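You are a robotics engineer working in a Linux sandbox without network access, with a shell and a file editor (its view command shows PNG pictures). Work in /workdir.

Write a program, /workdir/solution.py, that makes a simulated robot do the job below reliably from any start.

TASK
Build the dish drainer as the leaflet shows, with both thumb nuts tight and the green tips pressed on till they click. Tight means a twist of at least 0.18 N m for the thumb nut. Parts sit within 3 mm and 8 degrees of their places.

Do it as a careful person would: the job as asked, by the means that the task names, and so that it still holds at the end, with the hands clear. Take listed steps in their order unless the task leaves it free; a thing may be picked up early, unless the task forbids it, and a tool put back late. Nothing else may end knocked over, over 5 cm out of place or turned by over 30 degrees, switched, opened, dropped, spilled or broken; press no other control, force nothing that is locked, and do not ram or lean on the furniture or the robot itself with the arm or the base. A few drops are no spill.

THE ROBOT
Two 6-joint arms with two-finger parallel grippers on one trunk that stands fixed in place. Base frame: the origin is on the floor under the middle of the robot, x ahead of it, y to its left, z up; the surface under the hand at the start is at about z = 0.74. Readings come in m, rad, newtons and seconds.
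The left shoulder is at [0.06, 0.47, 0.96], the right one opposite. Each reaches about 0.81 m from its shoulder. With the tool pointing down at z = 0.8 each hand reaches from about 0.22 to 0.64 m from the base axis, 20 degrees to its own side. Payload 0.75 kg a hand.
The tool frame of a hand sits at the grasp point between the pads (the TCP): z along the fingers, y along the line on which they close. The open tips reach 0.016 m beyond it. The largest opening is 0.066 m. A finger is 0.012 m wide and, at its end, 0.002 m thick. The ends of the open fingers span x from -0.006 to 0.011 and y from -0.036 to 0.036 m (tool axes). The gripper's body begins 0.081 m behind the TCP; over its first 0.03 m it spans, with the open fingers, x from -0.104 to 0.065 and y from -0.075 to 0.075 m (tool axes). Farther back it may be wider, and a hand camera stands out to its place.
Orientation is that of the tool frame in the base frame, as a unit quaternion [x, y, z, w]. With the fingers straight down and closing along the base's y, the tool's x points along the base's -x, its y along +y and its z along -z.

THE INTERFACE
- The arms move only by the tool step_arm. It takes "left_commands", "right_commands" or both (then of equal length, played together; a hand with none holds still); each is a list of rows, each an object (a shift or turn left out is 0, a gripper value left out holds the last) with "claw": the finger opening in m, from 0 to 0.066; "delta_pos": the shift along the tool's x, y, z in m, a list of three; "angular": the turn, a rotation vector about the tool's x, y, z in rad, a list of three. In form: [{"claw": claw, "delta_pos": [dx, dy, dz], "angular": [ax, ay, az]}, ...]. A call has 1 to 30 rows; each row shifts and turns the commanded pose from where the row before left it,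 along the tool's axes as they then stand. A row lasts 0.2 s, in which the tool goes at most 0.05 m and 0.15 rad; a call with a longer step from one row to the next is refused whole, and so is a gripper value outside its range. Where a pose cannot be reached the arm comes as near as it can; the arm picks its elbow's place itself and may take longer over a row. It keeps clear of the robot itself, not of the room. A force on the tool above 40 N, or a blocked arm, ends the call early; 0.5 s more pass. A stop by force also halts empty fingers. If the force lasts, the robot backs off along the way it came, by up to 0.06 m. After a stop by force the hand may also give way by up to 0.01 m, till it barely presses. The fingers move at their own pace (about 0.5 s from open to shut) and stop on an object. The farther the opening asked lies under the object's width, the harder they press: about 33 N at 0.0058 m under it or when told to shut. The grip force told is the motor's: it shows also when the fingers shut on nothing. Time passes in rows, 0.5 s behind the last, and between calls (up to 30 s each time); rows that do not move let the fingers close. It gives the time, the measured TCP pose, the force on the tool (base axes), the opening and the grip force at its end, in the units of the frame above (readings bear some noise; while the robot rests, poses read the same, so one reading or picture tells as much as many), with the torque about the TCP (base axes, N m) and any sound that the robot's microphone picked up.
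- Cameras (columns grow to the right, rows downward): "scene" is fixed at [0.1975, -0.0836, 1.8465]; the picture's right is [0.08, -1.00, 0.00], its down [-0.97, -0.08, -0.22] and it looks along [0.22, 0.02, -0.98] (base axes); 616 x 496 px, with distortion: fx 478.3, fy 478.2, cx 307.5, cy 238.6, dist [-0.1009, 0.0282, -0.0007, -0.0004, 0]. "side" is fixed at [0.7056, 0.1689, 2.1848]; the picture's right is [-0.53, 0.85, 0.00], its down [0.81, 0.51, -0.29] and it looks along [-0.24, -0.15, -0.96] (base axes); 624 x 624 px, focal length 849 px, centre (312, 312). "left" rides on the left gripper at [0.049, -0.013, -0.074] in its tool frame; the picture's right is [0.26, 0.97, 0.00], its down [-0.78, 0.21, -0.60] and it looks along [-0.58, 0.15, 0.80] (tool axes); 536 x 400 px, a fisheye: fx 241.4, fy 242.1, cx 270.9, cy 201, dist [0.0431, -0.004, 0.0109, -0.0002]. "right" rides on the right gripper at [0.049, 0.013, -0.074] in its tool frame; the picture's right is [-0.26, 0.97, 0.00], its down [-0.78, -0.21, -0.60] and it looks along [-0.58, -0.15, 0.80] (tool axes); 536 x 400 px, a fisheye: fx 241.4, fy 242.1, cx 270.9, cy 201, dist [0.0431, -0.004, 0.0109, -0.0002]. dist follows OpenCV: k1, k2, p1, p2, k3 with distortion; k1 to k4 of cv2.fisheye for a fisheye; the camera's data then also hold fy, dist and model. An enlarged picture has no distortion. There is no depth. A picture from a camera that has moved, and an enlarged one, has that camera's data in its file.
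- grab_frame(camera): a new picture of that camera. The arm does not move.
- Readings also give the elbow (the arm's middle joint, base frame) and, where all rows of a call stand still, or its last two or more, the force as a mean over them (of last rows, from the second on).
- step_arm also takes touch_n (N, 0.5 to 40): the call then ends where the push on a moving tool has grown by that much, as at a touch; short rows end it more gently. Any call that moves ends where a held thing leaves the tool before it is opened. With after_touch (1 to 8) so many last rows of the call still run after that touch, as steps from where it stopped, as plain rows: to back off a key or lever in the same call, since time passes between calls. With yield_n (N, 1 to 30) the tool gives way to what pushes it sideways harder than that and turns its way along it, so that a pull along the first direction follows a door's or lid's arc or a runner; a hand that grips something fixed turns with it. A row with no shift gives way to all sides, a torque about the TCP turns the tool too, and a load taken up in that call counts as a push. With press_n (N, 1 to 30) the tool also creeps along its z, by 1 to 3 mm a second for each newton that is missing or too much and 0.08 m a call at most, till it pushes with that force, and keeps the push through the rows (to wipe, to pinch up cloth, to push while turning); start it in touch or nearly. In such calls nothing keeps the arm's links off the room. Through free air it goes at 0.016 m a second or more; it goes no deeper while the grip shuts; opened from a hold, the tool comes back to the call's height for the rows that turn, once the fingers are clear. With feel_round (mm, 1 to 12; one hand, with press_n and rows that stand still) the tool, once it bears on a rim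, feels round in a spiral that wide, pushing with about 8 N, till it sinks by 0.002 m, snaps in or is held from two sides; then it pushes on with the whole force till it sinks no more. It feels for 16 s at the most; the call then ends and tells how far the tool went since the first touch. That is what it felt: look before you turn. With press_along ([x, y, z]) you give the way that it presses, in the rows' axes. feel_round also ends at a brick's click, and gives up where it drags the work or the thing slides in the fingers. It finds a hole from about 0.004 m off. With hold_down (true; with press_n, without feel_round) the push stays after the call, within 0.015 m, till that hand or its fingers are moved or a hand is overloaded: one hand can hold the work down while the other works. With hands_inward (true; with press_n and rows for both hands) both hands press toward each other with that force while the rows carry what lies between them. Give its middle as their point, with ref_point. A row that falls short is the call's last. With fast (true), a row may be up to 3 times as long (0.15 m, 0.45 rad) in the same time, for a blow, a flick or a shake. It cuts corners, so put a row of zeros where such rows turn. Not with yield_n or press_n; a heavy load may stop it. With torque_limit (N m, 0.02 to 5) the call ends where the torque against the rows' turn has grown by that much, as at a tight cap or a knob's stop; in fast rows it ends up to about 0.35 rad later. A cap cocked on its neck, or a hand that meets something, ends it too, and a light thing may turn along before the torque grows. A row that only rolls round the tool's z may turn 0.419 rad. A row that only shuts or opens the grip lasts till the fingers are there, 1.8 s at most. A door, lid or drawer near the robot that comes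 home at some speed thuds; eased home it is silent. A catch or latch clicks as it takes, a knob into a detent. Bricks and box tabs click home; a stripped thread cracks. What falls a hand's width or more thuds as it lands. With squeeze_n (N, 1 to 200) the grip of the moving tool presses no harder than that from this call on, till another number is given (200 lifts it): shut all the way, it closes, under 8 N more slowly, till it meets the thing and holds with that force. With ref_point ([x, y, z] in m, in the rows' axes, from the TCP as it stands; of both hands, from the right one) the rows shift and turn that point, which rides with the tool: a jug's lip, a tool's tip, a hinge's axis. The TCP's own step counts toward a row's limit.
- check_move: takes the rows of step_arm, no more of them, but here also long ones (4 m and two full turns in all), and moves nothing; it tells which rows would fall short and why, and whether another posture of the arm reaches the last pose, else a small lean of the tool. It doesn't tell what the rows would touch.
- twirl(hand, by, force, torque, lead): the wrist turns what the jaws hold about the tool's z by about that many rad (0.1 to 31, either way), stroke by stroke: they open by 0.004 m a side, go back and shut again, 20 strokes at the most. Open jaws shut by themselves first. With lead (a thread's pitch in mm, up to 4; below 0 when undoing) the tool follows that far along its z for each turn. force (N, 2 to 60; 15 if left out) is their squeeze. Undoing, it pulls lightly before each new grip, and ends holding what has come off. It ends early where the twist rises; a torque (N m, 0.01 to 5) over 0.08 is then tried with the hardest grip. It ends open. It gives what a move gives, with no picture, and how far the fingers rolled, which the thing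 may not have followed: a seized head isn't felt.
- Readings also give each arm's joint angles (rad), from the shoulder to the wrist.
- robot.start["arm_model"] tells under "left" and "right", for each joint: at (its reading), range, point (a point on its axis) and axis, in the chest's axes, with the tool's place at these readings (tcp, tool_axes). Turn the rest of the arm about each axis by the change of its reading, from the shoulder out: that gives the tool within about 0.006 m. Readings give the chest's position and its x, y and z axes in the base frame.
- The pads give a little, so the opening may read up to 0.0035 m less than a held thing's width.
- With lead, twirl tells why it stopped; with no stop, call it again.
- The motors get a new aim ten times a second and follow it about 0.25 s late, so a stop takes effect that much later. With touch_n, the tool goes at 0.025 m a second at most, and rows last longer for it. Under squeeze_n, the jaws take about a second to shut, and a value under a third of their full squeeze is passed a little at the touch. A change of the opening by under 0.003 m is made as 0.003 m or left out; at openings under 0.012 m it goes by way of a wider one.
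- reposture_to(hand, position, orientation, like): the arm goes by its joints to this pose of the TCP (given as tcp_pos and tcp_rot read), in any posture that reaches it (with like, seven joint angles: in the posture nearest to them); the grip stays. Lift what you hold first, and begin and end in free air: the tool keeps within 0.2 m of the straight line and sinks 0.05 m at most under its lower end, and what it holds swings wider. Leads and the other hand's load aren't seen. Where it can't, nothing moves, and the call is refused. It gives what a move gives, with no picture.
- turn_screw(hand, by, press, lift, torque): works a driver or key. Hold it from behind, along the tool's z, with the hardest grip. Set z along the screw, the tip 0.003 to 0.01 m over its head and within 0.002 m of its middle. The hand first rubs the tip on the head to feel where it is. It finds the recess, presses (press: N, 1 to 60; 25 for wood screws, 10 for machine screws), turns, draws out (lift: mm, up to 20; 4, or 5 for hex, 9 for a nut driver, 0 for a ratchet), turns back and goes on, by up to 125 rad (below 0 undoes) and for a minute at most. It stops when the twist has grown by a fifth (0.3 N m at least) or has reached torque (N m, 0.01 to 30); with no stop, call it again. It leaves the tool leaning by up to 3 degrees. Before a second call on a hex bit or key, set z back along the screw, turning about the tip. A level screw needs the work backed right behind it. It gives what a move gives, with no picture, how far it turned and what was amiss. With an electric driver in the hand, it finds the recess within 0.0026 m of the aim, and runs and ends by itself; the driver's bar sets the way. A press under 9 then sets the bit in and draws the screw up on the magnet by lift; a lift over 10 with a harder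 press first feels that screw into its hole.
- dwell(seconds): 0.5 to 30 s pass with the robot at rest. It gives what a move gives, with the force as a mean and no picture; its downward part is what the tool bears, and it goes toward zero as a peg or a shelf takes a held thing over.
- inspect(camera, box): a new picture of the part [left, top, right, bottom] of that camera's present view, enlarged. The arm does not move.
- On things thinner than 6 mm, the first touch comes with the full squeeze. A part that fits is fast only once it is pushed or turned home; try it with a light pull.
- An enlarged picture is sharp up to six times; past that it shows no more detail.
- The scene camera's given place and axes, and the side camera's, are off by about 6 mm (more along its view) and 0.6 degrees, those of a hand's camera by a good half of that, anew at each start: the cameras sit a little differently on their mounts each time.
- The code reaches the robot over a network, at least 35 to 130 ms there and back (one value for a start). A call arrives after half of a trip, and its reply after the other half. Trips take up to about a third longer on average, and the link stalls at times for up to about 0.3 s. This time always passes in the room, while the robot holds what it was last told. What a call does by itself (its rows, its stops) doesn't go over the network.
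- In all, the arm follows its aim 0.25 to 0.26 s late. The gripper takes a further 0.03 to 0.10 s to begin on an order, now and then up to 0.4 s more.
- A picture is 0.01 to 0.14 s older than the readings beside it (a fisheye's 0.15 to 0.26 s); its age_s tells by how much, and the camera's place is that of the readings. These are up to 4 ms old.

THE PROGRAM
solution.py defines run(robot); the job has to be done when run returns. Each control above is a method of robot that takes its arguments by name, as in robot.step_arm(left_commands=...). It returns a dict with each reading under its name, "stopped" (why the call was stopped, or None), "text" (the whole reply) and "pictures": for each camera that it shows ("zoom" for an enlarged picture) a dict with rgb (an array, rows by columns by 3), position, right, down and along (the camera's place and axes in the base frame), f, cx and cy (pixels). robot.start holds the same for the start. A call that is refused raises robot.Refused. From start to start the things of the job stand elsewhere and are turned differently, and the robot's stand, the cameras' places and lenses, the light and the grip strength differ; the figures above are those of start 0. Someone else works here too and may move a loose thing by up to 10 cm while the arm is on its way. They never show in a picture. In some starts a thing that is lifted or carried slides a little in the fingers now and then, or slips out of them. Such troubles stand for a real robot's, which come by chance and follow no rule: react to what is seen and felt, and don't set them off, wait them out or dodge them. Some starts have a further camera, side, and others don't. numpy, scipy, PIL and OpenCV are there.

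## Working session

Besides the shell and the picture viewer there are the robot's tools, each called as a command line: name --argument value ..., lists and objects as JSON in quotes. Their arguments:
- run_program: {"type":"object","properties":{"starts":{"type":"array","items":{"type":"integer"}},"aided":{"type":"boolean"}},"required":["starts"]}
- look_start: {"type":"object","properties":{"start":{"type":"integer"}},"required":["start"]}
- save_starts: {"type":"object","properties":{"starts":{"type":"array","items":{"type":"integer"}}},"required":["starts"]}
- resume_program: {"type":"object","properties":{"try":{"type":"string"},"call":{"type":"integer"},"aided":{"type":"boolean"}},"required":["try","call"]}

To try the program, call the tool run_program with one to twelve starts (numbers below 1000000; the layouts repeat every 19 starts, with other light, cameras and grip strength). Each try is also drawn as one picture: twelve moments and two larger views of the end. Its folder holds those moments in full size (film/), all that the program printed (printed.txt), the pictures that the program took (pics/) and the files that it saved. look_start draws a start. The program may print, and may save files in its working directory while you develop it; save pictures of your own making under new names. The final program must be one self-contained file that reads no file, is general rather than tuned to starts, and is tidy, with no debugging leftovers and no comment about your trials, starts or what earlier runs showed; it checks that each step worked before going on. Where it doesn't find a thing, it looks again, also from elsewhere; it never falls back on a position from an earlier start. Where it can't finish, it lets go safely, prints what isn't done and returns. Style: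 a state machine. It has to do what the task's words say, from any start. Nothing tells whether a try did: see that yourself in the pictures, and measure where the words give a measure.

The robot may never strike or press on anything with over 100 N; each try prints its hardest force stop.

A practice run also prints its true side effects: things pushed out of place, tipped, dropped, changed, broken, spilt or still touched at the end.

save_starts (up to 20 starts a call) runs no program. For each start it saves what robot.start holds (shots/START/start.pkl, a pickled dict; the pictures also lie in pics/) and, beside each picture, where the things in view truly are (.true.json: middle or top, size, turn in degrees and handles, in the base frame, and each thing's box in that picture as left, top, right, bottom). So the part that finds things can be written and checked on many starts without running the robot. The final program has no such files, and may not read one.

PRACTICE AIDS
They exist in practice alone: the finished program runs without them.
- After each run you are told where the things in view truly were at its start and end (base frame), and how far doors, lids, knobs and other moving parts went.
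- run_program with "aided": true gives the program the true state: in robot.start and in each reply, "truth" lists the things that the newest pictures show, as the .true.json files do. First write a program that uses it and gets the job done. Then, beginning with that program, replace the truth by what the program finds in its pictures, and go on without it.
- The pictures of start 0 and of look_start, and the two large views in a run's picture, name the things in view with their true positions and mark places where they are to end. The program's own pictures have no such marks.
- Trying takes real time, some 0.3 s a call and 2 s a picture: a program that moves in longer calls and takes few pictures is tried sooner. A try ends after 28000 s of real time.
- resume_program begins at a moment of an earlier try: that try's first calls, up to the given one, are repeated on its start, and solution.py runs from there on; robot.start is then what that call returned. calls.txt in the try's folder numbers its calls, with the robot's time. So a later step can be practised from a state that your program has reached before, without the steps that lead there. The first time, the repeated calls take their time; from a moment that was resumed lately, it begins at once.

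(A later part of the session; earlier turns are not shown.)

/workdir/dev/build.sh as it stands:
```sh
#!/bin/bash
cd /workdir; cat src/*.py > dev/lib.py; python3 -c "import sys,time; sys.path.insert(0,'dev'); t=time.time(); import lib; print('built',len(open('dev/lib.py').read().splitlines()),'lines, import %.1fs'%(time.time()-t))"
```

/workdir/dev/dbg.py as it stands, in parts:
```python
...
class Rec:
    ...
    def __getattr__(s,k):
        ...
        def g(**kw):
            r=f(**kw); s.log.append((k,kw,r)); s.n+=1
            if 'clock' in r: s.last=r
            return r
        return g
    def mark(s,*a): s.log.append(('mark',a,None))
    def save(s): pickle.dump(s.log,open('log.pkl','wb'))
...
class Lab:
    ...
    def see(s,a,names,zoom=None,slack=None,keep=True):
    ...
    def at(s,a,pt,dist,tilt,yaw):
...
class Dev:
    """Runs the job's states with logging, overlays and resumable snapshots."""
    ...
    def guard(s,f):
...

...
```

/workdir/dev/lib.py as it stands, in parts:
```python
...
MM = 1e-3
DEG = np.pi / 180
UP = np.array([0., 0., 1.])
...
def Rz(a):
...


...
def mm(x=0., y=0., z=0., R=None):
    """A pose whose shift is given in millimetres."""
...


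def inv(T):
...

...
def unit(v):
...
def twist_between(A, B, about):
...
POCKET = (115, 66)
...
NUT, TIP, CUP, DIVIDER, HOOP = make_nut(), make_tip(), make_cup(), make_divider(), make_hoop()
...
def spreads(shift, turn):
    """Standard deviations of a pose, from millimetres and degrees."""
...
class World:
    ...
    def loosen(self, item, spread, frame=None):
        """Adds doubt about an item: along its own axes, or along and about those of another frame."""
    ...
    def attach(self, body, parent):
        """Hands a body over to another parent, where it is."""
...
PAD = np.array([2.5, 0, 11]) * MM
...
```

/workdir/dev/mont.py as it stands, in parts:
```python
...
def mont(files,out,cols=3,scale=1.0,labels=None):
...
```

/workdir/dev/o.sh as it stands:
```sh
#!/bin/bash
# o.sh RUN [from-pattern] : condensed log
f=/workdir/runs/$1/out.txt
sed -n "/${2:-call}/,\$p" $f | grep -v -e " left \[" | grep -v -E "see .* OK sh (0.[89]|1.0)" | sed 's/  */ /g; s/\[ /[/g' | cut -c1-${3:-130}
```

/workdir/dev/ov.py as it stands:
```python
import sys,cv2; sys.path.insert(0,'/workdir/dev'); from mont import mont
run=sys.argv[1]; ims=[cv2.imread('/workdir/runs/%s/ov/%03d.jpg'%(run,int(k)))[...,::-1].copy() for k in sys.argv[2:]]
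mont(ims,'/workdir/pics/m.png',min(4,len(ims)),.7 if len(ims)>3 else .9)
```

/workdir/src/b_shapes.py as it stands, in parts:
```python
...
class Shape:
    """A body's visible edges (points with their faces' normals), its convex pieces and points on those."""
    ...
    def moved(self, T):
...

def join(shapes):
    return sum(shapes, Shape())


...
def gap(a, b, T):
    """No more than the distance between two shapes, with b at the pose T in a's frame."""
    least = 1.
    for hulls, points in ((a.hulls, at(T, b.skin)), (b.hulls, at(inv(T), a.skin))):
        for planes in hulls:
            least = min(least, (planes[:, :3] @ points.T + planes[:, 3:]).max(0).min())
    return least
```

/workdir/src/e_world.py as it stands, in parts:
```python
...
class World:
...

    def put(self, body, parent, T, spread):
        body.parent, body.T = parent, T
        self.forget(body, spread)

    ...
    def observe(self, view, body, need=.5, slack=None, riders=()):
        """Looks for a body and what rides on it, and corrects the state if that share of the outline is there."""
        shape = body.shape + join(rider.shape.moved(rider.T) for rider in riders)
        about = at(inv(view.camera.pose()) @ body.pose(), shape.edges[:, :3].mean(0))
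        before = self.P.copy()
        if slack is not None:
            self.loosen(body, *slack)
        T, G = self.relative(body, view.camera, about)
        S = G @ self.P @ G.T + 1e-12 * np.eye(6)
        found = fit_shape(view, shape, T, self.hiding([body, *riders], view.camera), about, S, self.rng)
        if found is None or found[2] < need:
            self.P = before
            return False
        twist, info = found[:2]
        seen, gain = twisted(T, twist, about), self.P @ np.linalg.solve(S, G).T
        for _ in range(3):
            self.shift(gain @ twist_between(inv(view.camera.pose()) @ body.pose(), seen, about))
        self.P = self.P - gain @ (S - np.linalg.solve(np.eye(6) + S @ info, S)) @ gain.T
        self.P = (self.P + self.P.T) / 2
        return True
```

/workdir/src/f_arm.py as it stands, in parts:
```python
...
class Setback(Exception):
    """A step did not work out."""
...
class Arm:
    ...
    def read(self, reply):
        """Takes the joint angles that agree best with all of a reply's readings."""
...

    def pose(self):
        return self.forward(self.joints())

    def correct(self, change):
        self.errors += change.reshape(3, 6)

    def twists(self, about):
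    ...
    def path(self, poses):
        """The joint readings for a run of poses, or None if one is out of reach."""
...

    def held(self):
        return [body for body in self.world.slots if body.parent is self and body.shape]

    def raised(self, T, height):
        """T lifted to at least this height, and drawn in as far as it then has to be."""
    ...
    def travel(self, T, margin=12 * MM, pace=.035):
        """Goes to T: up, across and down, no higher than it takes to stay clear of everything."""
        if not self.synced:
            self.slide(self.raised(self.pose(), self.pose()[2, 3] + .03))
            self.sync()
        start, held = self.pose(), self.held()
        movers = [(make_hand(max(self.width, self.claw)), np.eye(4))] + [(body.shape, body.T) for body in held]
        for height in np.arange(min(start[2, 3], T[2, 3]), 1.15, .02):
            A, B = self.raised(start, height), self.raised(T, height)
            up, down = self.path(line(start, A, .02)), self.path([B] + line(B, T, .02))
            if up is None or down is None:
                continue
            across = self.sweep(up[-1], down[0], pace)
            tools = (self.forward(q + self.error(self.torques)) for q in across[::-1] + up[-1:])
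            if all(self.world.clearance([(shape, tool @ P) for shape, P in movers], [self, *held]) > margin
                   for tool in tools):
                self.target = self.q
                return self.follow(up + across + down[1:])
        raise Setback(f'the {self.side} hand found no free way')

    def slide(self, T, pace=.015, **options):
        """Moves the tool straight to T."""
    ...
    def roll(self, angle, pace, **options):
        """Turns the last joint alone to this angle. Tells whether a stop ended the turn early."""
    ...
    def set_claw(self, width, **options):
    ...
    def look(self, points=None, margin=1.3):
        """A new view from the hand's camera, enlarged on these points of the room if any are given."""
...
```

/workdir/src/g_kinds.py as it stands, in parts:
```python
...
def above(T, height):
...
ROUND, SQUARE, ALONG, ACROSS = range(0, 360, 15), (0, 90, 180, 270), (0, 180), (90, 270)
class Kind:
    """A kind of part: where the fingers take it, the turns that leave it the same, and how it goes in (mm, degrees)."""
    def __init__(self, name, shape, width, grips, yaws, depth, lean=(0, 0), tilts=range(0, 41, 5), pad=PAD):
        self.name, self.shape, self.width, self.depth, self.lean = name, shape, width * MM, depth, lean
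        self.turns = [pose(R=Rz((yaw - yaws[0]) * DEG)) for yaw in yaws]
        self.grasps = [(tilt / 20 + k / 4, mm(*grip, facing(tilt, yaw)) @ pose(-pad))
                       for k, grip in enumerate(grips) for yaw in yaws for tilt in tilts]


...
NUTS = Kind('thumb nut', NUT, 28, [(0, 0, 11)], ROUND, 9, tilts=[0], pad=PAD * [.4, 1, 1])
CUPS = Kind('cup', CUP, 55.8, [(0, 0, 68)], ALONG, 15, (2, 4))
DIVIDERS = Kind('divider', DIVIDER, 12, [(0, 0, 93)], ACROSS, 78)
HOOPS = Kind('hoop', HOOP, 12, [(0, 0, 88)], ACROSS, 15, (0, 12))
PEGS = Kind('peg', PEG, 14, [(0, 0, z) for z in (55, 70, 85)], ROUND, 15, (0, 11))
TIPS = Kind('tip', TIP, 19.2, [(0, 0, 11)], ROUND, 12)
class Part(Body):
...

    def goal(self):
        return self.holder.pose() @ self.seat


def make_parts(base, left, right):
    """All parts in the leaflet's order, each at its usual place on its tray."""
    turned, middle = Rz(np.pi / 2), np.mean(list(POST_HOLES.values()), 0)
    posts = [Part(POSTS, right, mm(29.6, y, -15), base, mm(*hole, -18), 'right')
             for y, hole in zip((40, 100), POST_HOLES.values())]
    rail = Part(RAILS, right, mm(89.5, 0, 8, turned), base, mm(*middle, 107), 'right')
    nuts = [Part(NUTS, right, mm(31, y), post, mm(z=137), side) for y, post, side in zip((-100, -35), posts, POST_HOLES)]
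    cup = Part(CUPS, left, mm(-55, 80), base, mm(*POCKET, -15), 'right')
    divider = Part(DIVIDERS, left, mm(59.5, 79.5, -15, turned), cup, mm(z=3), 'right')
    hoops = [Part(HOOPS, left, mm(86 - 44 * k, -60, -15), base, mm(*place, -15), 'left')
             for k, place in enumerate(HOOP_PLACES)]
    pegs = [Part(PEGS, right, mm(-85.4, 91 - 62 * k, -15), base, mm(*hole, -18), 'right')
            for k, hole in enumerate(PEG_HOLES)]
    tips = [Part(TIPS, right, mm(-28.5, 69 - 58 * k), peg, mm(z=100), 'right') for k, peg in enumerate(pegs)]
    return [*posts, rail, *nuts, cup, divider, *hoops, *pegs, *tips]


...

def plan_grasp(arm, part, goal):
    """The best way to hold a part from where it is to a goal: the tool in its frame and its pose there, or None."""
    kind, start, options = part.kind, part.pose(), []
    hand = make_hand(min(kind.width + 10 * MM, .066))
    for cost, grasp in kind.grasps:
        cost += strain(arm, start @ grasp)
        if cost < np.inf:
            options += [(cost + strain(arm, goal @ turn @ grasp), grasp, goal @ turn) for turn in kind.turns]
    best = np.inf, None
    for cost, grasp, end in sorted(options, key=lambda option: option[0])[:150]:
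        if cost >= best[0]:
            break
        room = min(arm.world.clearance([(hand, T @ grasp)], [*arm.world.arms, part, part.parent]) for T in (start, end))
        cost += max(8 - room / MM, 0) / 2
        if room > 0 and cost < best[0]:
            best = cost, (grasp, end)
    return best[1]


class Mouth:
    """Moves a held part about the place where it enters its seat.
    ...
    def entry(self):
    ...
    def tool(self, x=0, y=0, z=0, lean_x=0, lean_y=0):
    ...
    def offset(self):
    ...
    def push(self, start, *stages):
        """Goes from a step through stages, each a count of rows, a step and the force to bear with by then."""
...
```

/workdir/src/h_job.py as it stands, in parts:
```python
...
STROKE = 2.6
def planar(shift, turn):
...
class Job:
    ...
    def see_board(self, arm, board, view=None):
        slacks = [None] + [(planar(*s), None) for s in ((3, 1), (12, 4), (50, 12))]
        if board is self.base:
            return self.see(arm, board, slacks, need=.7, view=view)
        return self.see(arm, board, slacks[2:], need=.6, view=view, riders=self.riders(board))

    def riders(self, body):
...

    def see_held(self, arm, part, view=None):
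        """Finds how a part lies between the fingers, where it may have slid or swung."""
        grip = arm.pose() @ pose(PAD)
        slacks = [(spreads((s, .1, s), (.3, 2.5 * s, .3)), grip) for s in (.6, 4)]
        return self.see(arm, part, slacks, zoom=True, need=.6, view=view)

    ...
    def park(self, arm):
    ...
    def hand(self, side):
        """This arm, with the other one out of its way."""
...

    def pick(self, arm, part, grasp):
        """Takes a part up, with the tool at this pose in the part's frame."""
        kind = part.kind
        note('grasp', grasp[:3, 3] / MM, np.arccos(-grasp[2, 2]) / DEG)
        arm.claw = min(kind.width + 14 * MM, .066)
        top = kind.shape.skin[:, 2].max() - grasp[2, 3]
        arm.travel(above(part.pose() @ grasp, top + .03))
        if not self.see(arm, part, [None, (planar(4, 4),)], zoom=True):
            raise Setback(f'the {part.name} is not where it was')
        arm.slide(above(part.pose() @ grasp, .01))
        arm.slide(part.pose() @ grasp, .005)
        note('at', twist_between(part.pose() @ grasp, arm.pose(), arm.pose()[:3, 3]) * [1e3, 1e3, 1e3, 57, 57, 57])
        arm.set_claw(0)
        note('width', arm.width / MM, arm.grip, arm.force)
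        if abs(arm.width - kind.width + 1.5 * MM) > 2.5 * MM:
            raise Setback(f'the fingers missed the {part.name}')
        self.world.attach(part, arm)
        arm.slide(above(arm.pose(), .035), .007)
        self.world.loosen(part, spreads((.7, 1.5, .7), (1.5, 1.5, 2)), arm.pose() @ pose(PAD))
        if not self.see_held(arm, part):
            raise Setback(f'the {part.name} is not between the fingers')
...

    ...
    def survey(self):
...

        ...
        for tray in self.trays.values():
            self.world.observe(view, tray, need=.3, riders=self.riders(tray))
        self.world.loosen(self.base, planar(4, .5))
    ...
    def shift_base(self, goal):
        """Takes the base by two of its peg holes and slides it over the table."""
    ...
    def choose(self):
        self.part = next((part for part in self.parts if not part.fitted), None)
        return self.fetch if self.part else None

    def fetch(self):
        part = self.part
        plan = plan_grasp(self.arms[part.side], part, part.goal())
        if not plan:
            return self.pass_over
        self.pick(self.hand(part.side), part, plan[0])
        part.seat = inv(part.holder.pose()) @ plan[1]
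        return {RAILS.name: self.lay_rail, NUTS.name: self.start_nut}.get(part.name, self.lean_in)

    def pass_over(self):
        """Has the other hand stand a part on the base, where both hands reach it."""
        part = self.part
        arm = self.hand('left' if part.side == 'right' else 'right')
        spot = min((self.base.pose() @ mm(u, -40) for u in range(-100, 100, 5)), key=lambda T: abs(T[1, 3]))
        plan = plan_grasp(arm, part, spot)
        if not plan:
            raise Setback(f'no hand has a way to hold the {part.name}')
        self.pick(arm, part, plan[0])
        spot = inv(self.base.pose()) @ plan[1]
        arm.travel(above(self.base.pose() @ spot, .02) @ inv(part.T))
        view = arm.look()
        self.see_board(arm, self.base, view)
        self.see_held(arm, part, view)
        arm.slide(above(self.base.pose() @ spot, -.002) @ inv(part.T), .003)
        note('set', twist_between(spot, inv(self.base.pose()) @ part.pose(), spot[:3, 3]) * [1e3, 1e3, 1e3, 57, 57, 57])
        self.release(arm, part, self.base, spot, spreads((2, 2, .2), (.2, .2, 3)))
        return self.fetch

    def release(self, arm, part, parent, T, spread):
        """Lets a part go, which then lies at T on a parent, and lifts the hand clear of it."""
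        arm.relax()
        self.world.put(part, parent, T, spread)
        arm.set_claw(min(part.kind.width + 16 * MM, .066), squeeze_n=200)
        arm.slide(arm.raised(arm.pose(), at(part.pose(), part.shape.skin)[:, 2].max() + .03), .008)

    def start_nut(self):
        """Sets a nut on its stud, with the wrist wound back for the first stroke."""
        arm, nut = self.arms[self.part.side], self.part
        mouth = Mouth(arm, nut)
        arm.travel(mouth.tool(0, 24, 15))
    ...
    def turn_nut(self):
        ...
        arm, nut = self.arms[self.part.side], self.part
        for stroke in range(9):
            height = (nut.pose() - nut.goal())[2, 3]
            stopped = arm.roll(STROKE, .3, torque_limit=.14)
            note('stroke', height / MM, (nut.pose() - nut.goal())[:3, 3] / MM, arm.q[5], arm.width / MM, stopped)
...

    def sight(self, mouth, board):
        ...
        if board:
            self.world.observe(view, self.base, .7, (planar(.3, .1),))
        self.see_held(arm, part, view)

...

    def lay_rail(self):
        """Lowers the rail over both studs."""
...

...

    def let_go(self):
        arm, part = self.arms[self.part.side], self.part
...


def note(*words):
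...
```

```bash
cd /workdir; python3 - <<'E'
p='src/g_kinds.py'; s=open(p).read()
s=s.replace("ALONG, 15, (2, 4))","ALONG, 18, (2, 4))").replace("mm(*POCKET, -15)","mm(*POCKET, -18)").replace("ACROSS, 15, (0, 12))","ACROSS, 18, (0, 12))").replace("mm(*place, -15)","mm(*place, -18)").replace("ROUND, 15, (0, 11))","ROUND, 18, (0, 11))")
s=s.replace("DIVIDERS = Kind('divider', DIVIDER, 12, [(0, 0, 93)], ACROSS, 78)","DIVIDERS = Kind('divider', DIVIDER, 12, [(0, 0, 94)], ACROSS, 77, tilts=[30])\nDIVIDER_PLATES = Kind('divider', DIVIDER, 4, [(0, 0, 58)], ACROSS, 77, tilts=[62])")
s=s.replace("def plan_grasp(arm, part, goal):","def plan_grasp(arm, part, goal, kind):").replace("kind, start, options = part.kind, part.pose(), []","start, options = part.pose(), []")
s=s.replace("[*arm.world.arms, part, part.parent])","[*arm.world.arms, part, part.parent, part.holder])")
open(p,'w').write(s)

p='src/h_job.py'; s=open(p).read()
s=s.replace('''    def pick(self, arm, part, grasp):
        """Takes a part up, with the tool at this pose in the part's frame."""
        kind = part.kind
''','''    def pick(self, arm, part, grasp, kind):
        """Takes a part up, with the tool at this pose in the part's frame."""
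''')
s=s.replace('''        self.world.attach(part, arm)
        arm.slide(above(arm.pose(), .035), .007)
        self.world.loosen(part, spreads((.7, 1.5, .7), (1.5, 1.5, 2)), arm.pose() @ pose(PAD))
''','''        giver = part.parent
        self.world.attach(part, arm)
        if giver in self.world.arms:
            giver.set_claw(.026)
            giver.slide(pose(unit(giver.pose()[:3, 2] * [-1, -1, 0]) * .07) @ giver.pose(), .01)
            self.park(giver)
        else:
            arm.slide(above(arm.pose(), .035), .007)
        self.world.loosen(part, spreads((.7, 1.5, .7), (kind.swing, kind.swing, 2)), arm.pose() @ pose(PAD))
''')
s=s.replace("(.3, 2.5 * s, .3)), grip)","(.3, 1.5 * s * part.kind.swing, .3)), grip)")
old=s[s.index("    def fetch(self):"):s.index("    def release(")]
new='''    def fetch(self):
        part = self.part
        plan = plan_grasp(self.arms[part.side], part, part.goal(), part.kind)
        if not plan:
            return self.hold_out if part.kind is DIVIDERS else self.pass_over
        self.pick(self.arms[part.side] if part.parent in self.world.arms else self.hand(part.side), part, plan[0], part.kind)
        part.seat = inv(part.holder.pose()) @ plan[1]
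        return self.start_nut if part.kind is NUTS else self.lean_in if any(part.kind.lean) else self.lower_in

    def bring(self, goal, kind):
        """Has the hand that does not fit the part take it to a goal. Returns that hand and the goal as it is met."""
        part = self.part
        arm = self.hand('left' if part.side == 'right' else 'right')
        plan = plan_grasp(arm, part, goal, kind)
        if not plan:
            raise Setback(f'no hand has a way to hold the {part.name}')
        self.pick(arm, part, plan[0], kind)
        arm.travel(above(plan[1], .02) @ inv(part.T))
        return arm, plan[1]

    def hold_out(self):
        """Has the other hand hold the divider out by its plate, since it cannot stand."""
        self.bring(mm(310, 10, 820), DIVIDER_PLATES)
        return self.fetch

    def pass_over(self):
        """Has the other hand stand a part on the base, where both hands reach it."""
        part = self.part
        spot = min((self.base.pose() @ mm(u, -40) for u in range(-100, 100, 5)), key=lambda T: abs(T[1, 3]))
        arm, spot = self.bring(spot, part.kind)
        spot, view = inv(self.base.pose()) @ spot, arm.look()
        self.see_board(arm, self.base, view)
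        self.see_held(arm, part, view)
        arm.slide(above(self.base.pose() @ spot, -.002) @ inv(part.T), .003)
        note('set', twist_between(spot, inv(self.base.pose()) @ part.pose(), spot[:3, 3]) * [1e3, 1e3, 1e3, 57, 57, 57])
        self.release(arm, part, self.base, spot, spreads((2, 2, .2), (.2, .2, 3)))
        return self.fetch

'''
s=s.replace(old,new)
old=s[s.index("    def lay_rail(self):"):s.index("    def let_go(self):")]
new='''    def lower_in(self):
        """Lowers a part straight into its seat, until all of its foot has passed the mouth."""
        arm, part = self.arms[self.part.side], self.part
        mouth, foot = Mouth(arm, part), part.shape.skin[part.shape.skin[:, 2] < MM]
        arm.travel(mouth.tool(0, 22, 18))
        self.see_board(arm, self.base)
        if part.holder is not self.base:
            self.see(arm, part.holder, [(spreads(.3, (.7, .7, .5)),)], zoom=True)
        for attempt in range(12):
            x, y = self.world.rng.normal(size=2) * .2 * min(attempt, 5)
            arm.slide(mouth.tool(x, y, 7), .005)
            self.see_held(arm, part)
            note('hover', mouth.offset(), twist_between(mouth.entry(), part.pose(), UP)[3:] / DEG)
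            mouth.push((x, y, 7, 0, 0), (6, (x, y, -6, 0, 0), (0, 0, 0)))
            self.see_held(arm, part)
            note('down', mouth.offset(), twist_between(mouth.entry(), part.pose(), UP)[3:] / DEG, attempt)
            if at(inv(mouth.entry()) @ part.pose(), foot)[:, 2].max() < -2 * MM:
                return self.push_home
            arm.slide(above(arm.pose(), .012), .004)
        raise Setback(f'the {part.name} did not find its seat')

    def push_home(self):
        """Pushes a part down in short steps, harder where it sticks, until it sits."""
        arm, part = self.arms[self.part.side], self.part
        mouth, force = Mouth(arm, part), 3
        while force < (28 if part.kind is TIPS else 12):
            before = mouth.offset()[2]
            mouth.push((0, 0, before, 0, 0), (4, (0, 0, max(before - 9, -part.kind.depth), 0, 0), (0, 0, -force)))
            self.see_held(arm, part)
            note('home', force, mouth.offset(), arm.force)
            if mouth.offset()[2] > before - 1:
                if mouth.offset()[2] < 2 - part.kind.depth and part.kind is not TIPS:
                    return self.let_go
                force += 4
        return self.let_go

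'''
s=s.replace(old,new)
s=s.replace("arm.roll(STROKE, .3, torque_limit=.14)","arm.roll(STROKE, .3 if height > 3 * MM else .12, torque_limit=.14)").replace("for stroke in range(9):","for stroke in range(12):")
s=s.replace("        return self.fetch if self.part else None","        if self.part and self.part.kind is PEGS and self.home is not None:\n            self.shift_base(self.home)\n            self.home = None\n        return self.fetch if self.part else None")
open(p,'w').write(s)
p='src/g_kinds.py'; s=open(p).read()
s=s.replace("        self.turns = [pose(R=Rz((yaw","        self.swing = np.ptp(shape.skin, axis=0).max() / (80 * MM)\n        self.turns = [pose(R=Rz((yaw")
open(p,'w').write(s)
p='/workdir/dev/dbg.py'; s=open(p).read()
s=s.replace("            if 'clock' in r: s.last=r\n","            if 'clock' in r: s.last=r\n            x=[l for l in r.get('text','').splitlines() if not l.startswith(('left','right','clock','chest','stops so far'))] if k not in('inspect','grab_frame') else []\n            if x: lib.note('  TEXT',k,x,[q for q in r if not q.startswith(('left','right','clock','chest')) and q not in('stopped','text','pictures')])\n")
open(p,'w').write(s)
E
dev/build.sh
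cat > solution.py <<'E'
import sys; sys.path.insert(0,'/workdir/dev')
from dbg import *
def run(robot):
    d=Dev(robot,[('025_start0',344),('021_start3',118)]); d.guard(d.go)
E
```

```text
built 1382 lines, import 0.6s
```

resume_program --try "025_start0" --call 344

```text
start 0: the program ran to its end; ended at 936 s after 212 calls; force stops 0; side effects: dryer peg3 is still touched; picture: runs/026_start0/film.png
truly, at the start (base frame, m): dish drainer base middle [0.457, 0.007, 0.752], turned -87.0 degrees; plate hoop middle [0.418, 0.415, 0.793], turned -90.0 degrees; plate hoop middle [0.418, 0.371, 0.793], turned -90.0 degrees; plate hoop middle [0.418, 0.327, 0.793], turned -90.0 degrees; plate hoop middle [0.418, 0.283, 0.793], turned -90.0 degrees; plate hoop middle [0.418, 0.239, 0.793], turned -90.0 degrees; bottle peg middle [0.354, -0.245, 0.801], turned -88.0 degrees; bottle peg middle [0.416, -0.243, 0.801], turned -88.0 degrees; bottle peg middle [0.478, -0.24, 0.801], turned -88.0 degrees; bottle peg middle [0.54, -0.238, 0.801], turned -88.0 degrees; rail post middle [0.553, -0.352, 0.818], turned -88.0 degrees; rail post middle [0.493, -0.355, 0.818], turned -88.0 degrees; cloth rail middle [0.456, -0.416, 0.774], turned 2.0 degrees; cutlery cup middle [0.558, 0.38, 0.8], turned -90.0 degrees; cup divider middle [0.555, 0.265, 0.795], turned 0.0 degrees; peg tip middle [0.346, -0.303, 0.771], turned -88.0 degrees
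truly, at the end (base frame, m): dish drainer base middle [0.458, 0.005, 0.752], turned -88.0 degrees; plate hoop middle [0.422, 0.149, 0.795], turned -88.0 degrees; plate hoop middle [0.424, 0.114, 0.795], turned -88.0 degrees; plate hoop middle [0.425, 0.079, 0.795], turned -88.0 degrees; plate hoop middle [0.426, 0.044, 0.795], turned -88.0 degrees; plate hoop middle [0.427, 0.009, 0.795], turned -88.0 degrees; bottle peg middle [0.354, -0.245, 0.801], turned -88.0 degrees; bottle peg middle [0.416, -0.243, 0.801], turned -88.0 degrees; bottle peg middle [0.478, -0.24, 0.801], turned -88.0 degrees; bottle peg middle [0.54, -0.237, 0.835], turned -88.0 degrees; rail post middle [0.545, -0.027, 0.82], turned -1.0 degrees; rail post middle [0.537, 0.157, 0.82], turned -88.0 degrees; cloth rail middle [0.541, 0.065, 0.878], turned 92.0 degrees; cutlery cup middle [0.528, -0.108, 0.787], turned -88.0 degrees; cup divider middle [0.527, -0.108, 0.802], turned -89.0 degrees; peg tip middle [0.346, -0.303, 0.771], turned -88.0 degrees
```

```bash
cd /workdir; dev/o.sh 026_start0 call 190 | grep -v "see .* OK" | head -120
```

```text
615 == call 344 fetch divider
615 == call 344 hold_out divider
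619 grasp [0. 8.54 65.37] 62
628 at [-0.46 -1.14 -1.06 -0.11 -0.03 -0.09]
630 width 2.9 33.3 [-1.6 -0.9 0.3]
632 held [-1.9 0.21 -0.43 -0.25 -0.17 0.1 ] 2.9
639 == call 353 fetch divider
639 grasp [-0. -3.33 104.78] 30
648 at [-1.34 0.09 -0.58 0.06 0.24 0.03]
649 width 10.8 32.9 [-0.6 0.5 -0.1]
660 held [-0.09 0.93 -0.2 0.46 0.03 0.12] 10.8
660 == call 362 lower_in divider
667 hover [-1.77 0.32 5.63] [0.62 0.37 -0.37]
670 down [-1.75 -0.15 -8.05] [-0.22 -0.48 0.05] 0
670 == call 369 push_home divider
672 home 3 [0.61 -0.69 -21.77] [0.5 1.1 2.9]
674 home 3 [1.24 -0.52 -33.94] [1.1 0.8 3.1]
677 home 3 [2.45 -0.9 -45.21] [-0.5 -0.4 2.1]
679 home 3 [4.39 -1.27 -55.59] [1.4 1.2 1.6]
681 home 3 [4.52 -1.57 -65.41] [1.8 1.9 3.3]
683 home 3 [4.5 -0.79 -73.83] [1.9 0.5 6.1]
686 home 3 [4.84 -0.29 -74.16] [-0.8 -1.6 7.9]
688 home 7 [5.57 0.21 -74.45] [-2.4 -3.7 11. ]
690 home 11 [5.85 -0.36 -74.47] [-0.1 0. 7.4]
690 == call 387 let_go divider
694 seated [-0.42 0.05 2.95 0.74 -0.19 -0.25]
694 == call 392 choose divider
694 == call 392 fetch hoop
700 grasp [0. 2.5 99. ] 0
707 at [0.08 -0.46 -0.93 -0.08 -0.13 -0.04]
708 width 10.8 32.9 [-0.6 -0.3 -0.6]
711 held [0.4 0.74 -1.15 0.55 -0.04 0.11] 10.8
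711 == call 400 lean_in hoop
718 hover [-0.76 -2.23 5.4 ]
721 down [-0.45 -0.77 -2.89]
723 drag [-1. 0.85 -5.11]
726 right [-1.24 1.45 -10.4 ] 0
726 == call 409 push_home hoop
728 home 3 [-0.51 0.28 -17.96] [-4.6 6. 4.8]
730 home 3 [0.01 -0.6 -17.81] [-4.3 5.7 1.8]
730 == call 413 let_go hoop
735 seated [-0.38 0.12 -0.31 0.11 0.03 -0.09]
735 == call 418 choose hoop
735 == call 418 fetch hoop
735 grasp [0. 2.5 99. ] 0
743 at [0.11 0.26 -0.05 -0.07 -0.09 0.09]
744 width 10.8 33.6 [-0.2 0. 0.1]
746 held [0.07 0.52 -0.25 1.02 -0.02 0.12] 10.8
746 == call 425 lean_in hoop
754 hover [-0.62 -2.04 6.82]
756 down [-0.18 -1.09 -3.72]
759 drag [-0.2 -0.37 -2.26]
762 right [-0.05 -0.27 -9.15] 0
762 == call 434 push_home hoop
764 home 3 [0.05 -0.45 -18.07] [0.4 -0.4 6.4]
766 home 3 [0. -0.41 -18.14] [-3.7 5.1 2. ]
766 == call 438 let_go hoop
771 seated [-0.55 -0.42 -0.13 -0.05 0.07 0. ]
771 == call 443 choose hoop
771 == call 443 fetch hoop
771 grasp [0. 2.5 99. ] 0
778 at [-0.08 -0.18 0.19 0.03 0.1 -0.01]
780 width 10.8 33.2 [3.4 -0.4 0.9]
782 held [-0.28 0.58 0.06 0.77 -0.21 0.15] 10.8
782 == call 450 lean_in hoop
790 hover [0.69 -1.75 6.28]
792 down [0.24 -0.89 -1.51]
795 drag [0.42 -0.39 -1.87]
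798 right [0.53 -0.37 -8.45] 0
798 == call 459 push_home hoop
800 home 3 [0.44 -0.78 -17.87] [1.8 -3.3 6.8]
802 home 3 [0.37 -0.78 -18.06] [-1.2 2.3 2.5]
802 == call 463 let_go hoop
807 seated [-0.43 -0.39 -0.15 -0.13 0.19 -0.04]
807 == call 468 choose hoop
807 == call 468 fetch hoop
807 grasp [0. 2.5 99. ] 0
814 at [0.27 0.69 -0.45 0.1 0.01 -0.06]
816 width 10.8 33.2 [-2.2 0.2 -1. ]
818 held [0.47 0.62 -0.45 1.19 -0.09 0.08] 10.8
818 == call 475 lean_in hoop
826 hover [1.59 -0.93 7.27]
828 down [0.45 -0.92 -2.46]
831 drag [0.57 -0.31 -2.21]
834 right [0.81 -0.08 -7.88] 0
834 == call 484 push_home hoop
836 home 3 [0.45 -0.46 -18. ] [2. -1.2 5. ]
838 home 3 [0.37 -0.43 -17.09] [-1.9 2.9 0.3]
838 == call 488 let_go hoop
843 seated [-0.7 0.11 -0.14 -0.13 0.2 0.01]
843 == call 493 choose hoop
843 == call 493 fetch hoop
843 grasp [0. 2.5 99. ] 0
850 at [2.42 0.33 -0.56 -0.15 -0.07 -0.01]
852 width 10.8 32.6 [-0.4 0.7 0.3]
854 held [2.24 0.67 -0.11 0.54 -0.1 -0.01] 10.8
854 == call 500 lean_in hoop
862 hover [0.32 -1.64 6.68]
865 down [-0.06 -0.86 -2.58]
867 drag [0.27 -0.44 -2.26]
870 right [0.29 -0.1 -8.25] 0
870 == call 509 push_home hoop
872 home 3 [0.14 -0.22 -18.02] [0.8 -0.9 6. ]
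874 home 3 [0.13 -0.34 -18.02] [-1. 0.8 0.5]
874 == call 513 let_go hoop
879 see 072 l base NO sh 0.60 n 50 d [-0.9 0.7 -0.1] [-0.1 -0.1 -0.1]
879 see 073 l base NO sh 0.69 n 50 d [-1.1 0.9 0.2] [-0. -0.1 0. ]
879 see 074 l base NO sh 0.69 n 50 d [-1.1 0.9 0.2] [-0. -0.1 0. ]
879 see 075 l base NO sh 0.67 n 50 d [-1.1 1. 0.2] [-0. -0.1 0. ]
879 seated [-0.06 0.2 0.01 -0.08 0.19 0.02]
879 == call 518 choose hoop
894 pins [-0.24 -0.35 -1.49] [-1.8 -1. -1. ]
895 width 0.058 19.2
922 base [1.1 -1.46 -0.09 0. -0. -0.62]
922 == call 549 fetch peg
922 grasp [-0.77 1.33 66.18] 5
932 at [-1.03 -0.15 0.24 -0.01 -0.09 0.01]
934 width 12.6 33.3 [-1.5 -0.9 -0.3]
936 see 080 r peg NO sh 0.53 n 64 d [1. 0.4 -0.7] [-0.3 -0.3 -0.3]
936 see 081 r peg NO sh 0.54 n 64 d [1. 0.5 -0.7] [-0.3 -0.4 -0.3]
```

```bash
cd /workdir; python3 dev/ov.py 026_start0 72 79 80 12; ls runs/025_start0/ov | wc -l; grep "see.*cup" runs/025_start0/out.txt | head -3
```

```text
48
534   see 032 l cup OK sh 0.86 n 135 d [0.5 0.3 0.5] [-0.   0.2 -0.1]
541   see 033 l cup OK sh 0.82 n 135 d [-0.1 -0.2  0.1] [-0.1  0.3  0.1]
549   see 035 l cup OK sh 0.70 n 135 d [-0.1 -0.2  0.1] [ 0.  -0.1 -0.1]
```

View /workdir/pics/m.png

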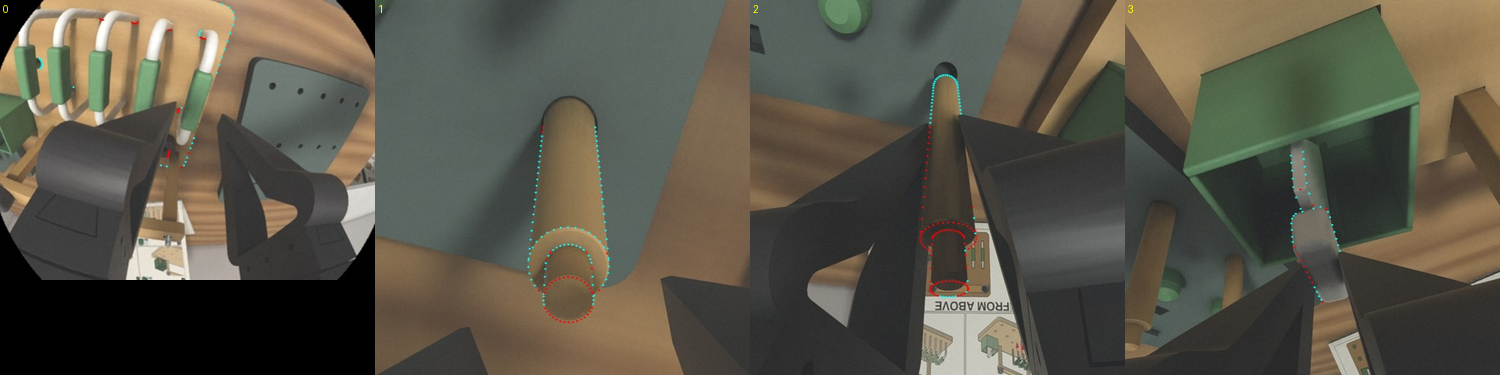

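```bash
cd /workdir; python3 - <<'E'
p='src/b_shapes.py'; s=open(p).read()
s=s.replace('''

def join(shapes):''','''
    def showing(self, keep):
        return Shape(self.edges[keep], self.hulls, self.skin)

    def distance(self, points):
        """No more than the distance from each point to the shape."""
        return np.min([(planes[:, :3] @ points.T + planes[:, 3:]).max(0) for planes in self.hulls], 0)


def join(shapes):''')
old=s[s.index("    least = 1.\n    for hulls, points in"):]
s=s.replace(old,"    return min(a.distance(at(T, b.skin)).min(), b.distance(at(inv(T), a.skin)).min())\n\n\n")
open(p,'w').write(s)
p='src/e_world.py'; s=open(p).read()
s=s.replace('''    def pose(self):
        return self.parent.pose() @ self.T if self.parent else self.T
''','''    def pose(self):
        return self.parent.pose() @ self.T if self.parent else self.T

    def outline(self):
        return self.shape
''')
s=s.replace("shape = body.shape + join(rider.shape.moved(rider.T) for rider in riders)\n","""shape = body.outline()
        for rider in self.children(body):
            shape = shape.showing(rider.shape.distance(at(inv(rider.T), shape.edges[:, :3])) > 2 * MM)
        shape += join(rider.shape.moved(rider.T) for rider in riders)
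""")
s=s.replace('''    def put(self''','''    def children(self, item):
        return [body for body in self.slots if body.parent is item and body.shape]

    def put(self''')
open(p,'w').write(s)
p='src/f_arm.py'; s=open(p).read()
s=s.replace('''    def held(self):
        return [body for body in self.world.slots if body.parent is self and body.shape]

''','').replace("self.held()","self.world.children(self)")
open(p,'w').write(s)
p='src/g_kinds.py'; s=open(p).read()
s=s.replace('''    def goal(self):''','''    def outline(self):
        """What lies deep in a hand is in its shadow, and does not count."""
        if isinstance(self.parent, Arm):
            return self.shape.showing(at(self.T, self.shape.edges[:, :3])[:, 2] > -5 * MM)
        return self.shape

    def goal(self):''')
s=s.replace("cup, mm(z=3)","cup, mm(z=5)").replace("ACROSS, 77,","ACROSS, 75,")
open(p,'w').write(s)
p='src/h_job.py'; s=open(p).read()
old=s[s.index("        if board is self.base:"):s.index("    def see_held(")]
s=s.replace(old,"        return self.see(arm, board, slacks, need=.65, view=view, riders=self.world.children(board))\n\n")
s=s.replace("self.riders(tray)","self.world.children(tray)").replace("(planar(.3, .1),)","(planar(.5, .1),)")
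open(p,'w').write(s)
E
dev/build.sh
sed -i "s/('025_start0',344)/('026_start0',549)/" solution.py
python3 - <<'E'
import sys; sys.path.insert(0,'/workdir/dev')
from dbg import *
im=Image.open('/workdir/runs/025_start0/ov/032.jpg'); im2=Image.open('/workdir/runs/025_start0/ov/033.jpg')
f=lambda i:(255*(np.array(i)/255.)**.55).astype(np.uint8)
mont([f(im),f(im2)],'/workdir/pics/m.png',2,1.1)
E
```

```text
built 1392 lines, import 0.6s
```

resume_program --try "026_start0" --call 549

```text
start 0: the program ran to its end; ended at 1098 s after 114 calls; force stops 0; side effects: none; picture: runs/027_start0/film.png
truly, at the start (base frame, m): dish drainer base middle [0.457, 0.007, 0.752], turned -87.0 degrees; plate hoop middle [0.418, 0.415, 0.793], turned -90.0 degrees; plate hoop middle [0.418, 0.371, 0.793], turned -90.0 degrees; plate hoop middle [0.418, 0.327, 0.793], turned -90.0 degrees; plate hoop middle [0.418, 0.283, 0.793], turned -90.0 degrees; plate hoop middle [0.418, 0.239, 0.793], turned -90.0 degrees; bottle peg middle [0.354, -0.245, 0.801], turned -88.0 degrees; bottle peg middle [0.416, -0.243, 0.801], turned -88.0 degrees; bottle peg middle [0.478, -0.24, 0.801], turned -88.0 degrees; bottle peg middle [0.54, -0.238, 0.801], turned -88.0 degrees; rail post middle [0.553, -0.352, 0.818], turned -88.0 degrees; rail post middle [0.493, -0.355, 0.818], turned -88.0 degrees; cloth rail middle [0.456, -0.416, 0.774], turned 2.0 degrees; cutlery cup middle [0.558, 0.38, 0.8], turned -90.0 degrees; cup divider middle [0.555, 0.265, 0.795], turned 0.0 degrees; peg tip middle [0.346, -0.303, 0.771], turned -88.0 degrees
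truly, at the end (base frame, m): dish drainer base middle [0.461, 0.004, 0.752], turned -87.0 degrees; plate hoop middle [0.422, 0.147, 0.795], turned -86.0 degrees; plate hoop middle [0.424, 0.114, 0.795], turned -87.0 degrees; plate hoop middle [0.426, 0.077, 0.795], turned -86.0 degrees; plate hoop middle [0.428, 0.039, 0.795], turned -87.0 degrees; plate hoop middle [0.43, 0.007, 0.795], turned -87.0 degrees; bottle peg middle [0.387, -0.131, 0.803], turned -70.0 degrees; bottle peg middle [0.382, -0.051, 0.803], turned -75.0 degrees; bottle peg middle [0.454, -0.127, 0.803], turned -88.0 degrees; bottle peg middle [0.449, -0.047, 0.803], turned -75.0 degrees; rail post middle [0.548, -0.026, 0.82], turned 0.0 degrees; rail post middle [0.537, 0.158, 0.82], turned -87.0 degrees; cloth rail middle [0.542, 0.065, 0.878], turned 94.0 degrees; cutlery cup middle [0.533, -0.107, 0.787], turned -87.0 degrees; cup divider middle [0.532, -0.108, 0.802], turned -87.0 degrees; peg tip middle [0.346, -0.303, 0.771], turned -88.0 degrees
```

```bash
cd /workdir; dev/o.sh 027_start0 call 190 | grep -v -e "see .* OK" -e "== call" -e grasp -e width -e " at "| head -150
```

```text
936 held [-0.72 0.73 -1. 1.23 -0.23 0.97] 12.6
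940 see 002 r base NO sh 0.40 n 225 d [-1.3 1. 0.6] [-0.1 -0.1 -0. ]
940 see 004 r base NO sh 0.55 n 18 d [0.4 0.2 0.1] [0. -0. -0.]
940 see 005 r peg NO sh 0.45 n 27 d [0.1 0.3 -0.3] [0. 0. 0.3]
940 see 006 r peg NO sh 0.54 n 27 d [0.1 0.4 -0.6] [0. 0. 0.3]
944 see 007 r peg NO sh 0.55 n 27 d [0.3 -0.6 0.4] [0.8 0.4 0.7]
944 see 008 r peg NO sh 0.56 n 27 d [0.4 -0.6 1.7] [1.8 -1. 2. ]
944 hover [-0.89 -1.4 8.21]
947 down [-0.25 -0.39 -2.5 ]
950 drag [0.11 0.47 0.59]
952 see 009 r peg NO sh 0.57 n 20 d [0.2 0.2 -0. ] [-0.1 0.5 0.2]
952 see 010 r peg NO sh 0.56 n 20 d [0.2 -0.2 0.3] [-0.4 0.6 0. ]
952 right [-1.04 0.15 -9.82] 0
955 see 011 r peg NO sh 0.36 n 17 d [0.5 0.9 0.9] [1.9 1.7 -3.7]
955 see 012 r peg NO sh 0.41 n 17 d [0.6 0.7 2.3] [6.6 -1. -1.6]
955 home 3 [0.83 -0.14 -14.89] [-0.4 -1.1 9.5]
957 see 013 r peg NO sh 0.42 n 20 d [0. -0.4 -0.6] [0.7 0.8 -1. ]
957 see 014 r peg NO sh 0.44 n 18 d [0.3 0.4 1.2] [6.4 -1.1 -1.3]
957 home 3 [2.14 0.03 -14.7 ] [0.1 -0.3 10.7]
959 see 015 r peg NO sh 0.56 n 19 d [0.4 0.6 0.5] [3.1 3. -5.8]
959 see 016 r peg NO sh 0.58 n 18 d [0.3 0.1 1.3] [6.6 -1.1 -1.3]
959 home 7 [2.11 -0. -14.75] [-4.3 -4.6 12.5]
962 see 017 r peg NO sh 0.54 n 19 d [0.3 0.3 0.3] [3.1 3.1 -6. ]
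962 see 018 r peg NO sh 0.44 n 18 d [0.3 -0.1 1.8] [7.8 -1.2 -1.7]
962 home 11 [2.33 -0. -14.86] [2.2 1.3 16. ]
968 seated [-0.81 -0.29 -2.02 0.01 0.23 -0.04]
981 held [-1.15 0.6 -1.42 -0.11 1.31 1.16] 12.6
988 hover [-1.77 -0.77 8.16]
990 down [-0.42 -0.15 -3.31]
993 drag [-0.32 0.6 -1.33]
995 right [-0.76 0.34 -8.03] 0
998 see 028 r peg NO sh 0.60 n 17 d [-0. 0.1 0.1] [0.1 -0. -0.3]
998 see 029 r peg NO sh 0.54 n 17 d [0.2 -0.2 -0.6] [3.6 -0.7 0.3]
998 home 3 [-0.7 0.27 -16.32] [-1.5 -1. 8. ]
1000 home 3 [0.38 -0.18 -16.76] [-2. -1.4 7. ]
1006 seated [-0.48 0.47 0.51 -0.05 0.04 -0.11]
1019 held [-2.31 0.84 -1.62 -0.17 0.83 0.96] 12.6
1022 see 037 r peg NO sh 0.51 n 26 d [0. 0.7 -0.3] [0.7 -0.5 0.6]
1022 see 038 r peg NO sh 0.48 n 29 d [-0.1 -2.4 2.2] [-1.3 0.5 0.1]
1026 hover [-0.85 -2.02 8.14]
1029 down [-0.46 0.09 -4.12]
1032 drag [0.28 1.09 -0.74]
1034 see 040 r peg NO sh 0.56 n 17 d [-0.4 -0.3 -0.3] [1.5 -0.3 -1. ]
1034 see 041 r peg NO sh 0.55 n 18 d [-0.4 -0.5 -0.3] [1.7 -0.4 -0.8]
1034 right [-0.18 1.02 -11.38] 0
1036 see 042 r peg NO sh 0.58 n 17 d [-0.2 -0.3 0.2] [3.6 1.7 -5.3]
1036 home 3 [-2.31 0.49 -16.18] [-2.9 -3.9 8.2]
1039 home 3 [0.71 -0.08 -13.94] [3.6 2.2 4.7]
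1041 see 045 r peg NO sh 0.42 n 17 d [0.3 1.6 -0.4] [-1.3 0.7 0. ]
1041 home 7 [-2.63 -0.12 -15.74] [-1.2 -1.6 12.3]
1044 see 047 r peg NO sh 0.39 n 19 d [1.2 8.3 -2.3] [0.2 -2.7 0.7]
1044 see 048 r peg NO sh 0.51 n 20 d [0.5 2.7 1.4] [7.3 -1.6 -1.8]
1044 home 7 [3.89 0.42 -15.19] [1.6 2.7 7.3]
1046 see 049 r peg NO sh 0.49 n 19 d [0.6 4.9 -1. ] [-1.8 -0.2 0. ]
1046 see 050 r peg NO sh 0.40 n 19 d [-0.6 -2.7 0.6] [15.3 -2.5 -3.4]
1046 home 11 [3.63 0.32 -15.3 ] [-1.2 -0.6 12. ]
1052 seated [-0.67 0.02 0.2 -0.06 0.17 -0.08]
1066 held [1.09 0.73 -4.01 0.86 -0.75 3.21] 12.6
1072 hover [-0.7 -1.57 5.96]
1075 down [1.12 0.04 -1.6 ]
1077 drag [0.67 0.17 -1.65]
1080 right [-0.05 -0.06 -8.64] 0
1082 home 3 [-0.25 -0.38 -15.86] [-2.4 -2.1 8.9]
1084 home 3 [0.42 -0.59 -15.95] [-3.1 -3.9 8.2]
1086 home 7 [0.71 -0.55 -16.01] [-1.3 -2.7 11.7]
1092 seated [-0.9 0.37 -0.19 -0.13 0.14 0.07]
1097 see 065 r tip NO sh 0.41 n 49 d [0.6 -0.5 -0.7] [1.9 -0.2 -0.3]
1097 see 066 r tip NO sh 0.39 n 49 d [0.7 -0.5 -0.6] [1.9 1.1 -0.3]
1097 Traceback (most recent call last):
 File "/workdir/dev/dbg.py", line 125, in guard
 try: f()
 ~^^
 File "/workdir/dev/dbg.py", line 122, in go
 state=s.job.step(state) if hasattr(s.job,'step') else state()
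 ~~~~~^^
 File "/workdir/dev/lib.py", line 1218, in fetch
 self.pick(self.arms[part.side] if part.parent in self.world.arms else self.hand(part.side), part, plan[0], part.kind)
 ~~~~~~~~~^^^^^^^^^^^^^^^^^^^^^^^^^^^^^^^^^^^^^^^^^^^^^^^^^^^^^^^^^^^^^^^^^^^^^^^^^^^^^^^^^^^^^^^^^^^^^^^^^^^^^^^^^^^^
 File "/workdir/dev/lib.py", line 1081, in pick
 raise Setback(f'the {part.name} is not where it was')
lib.Setback: the tip is not where it was
```

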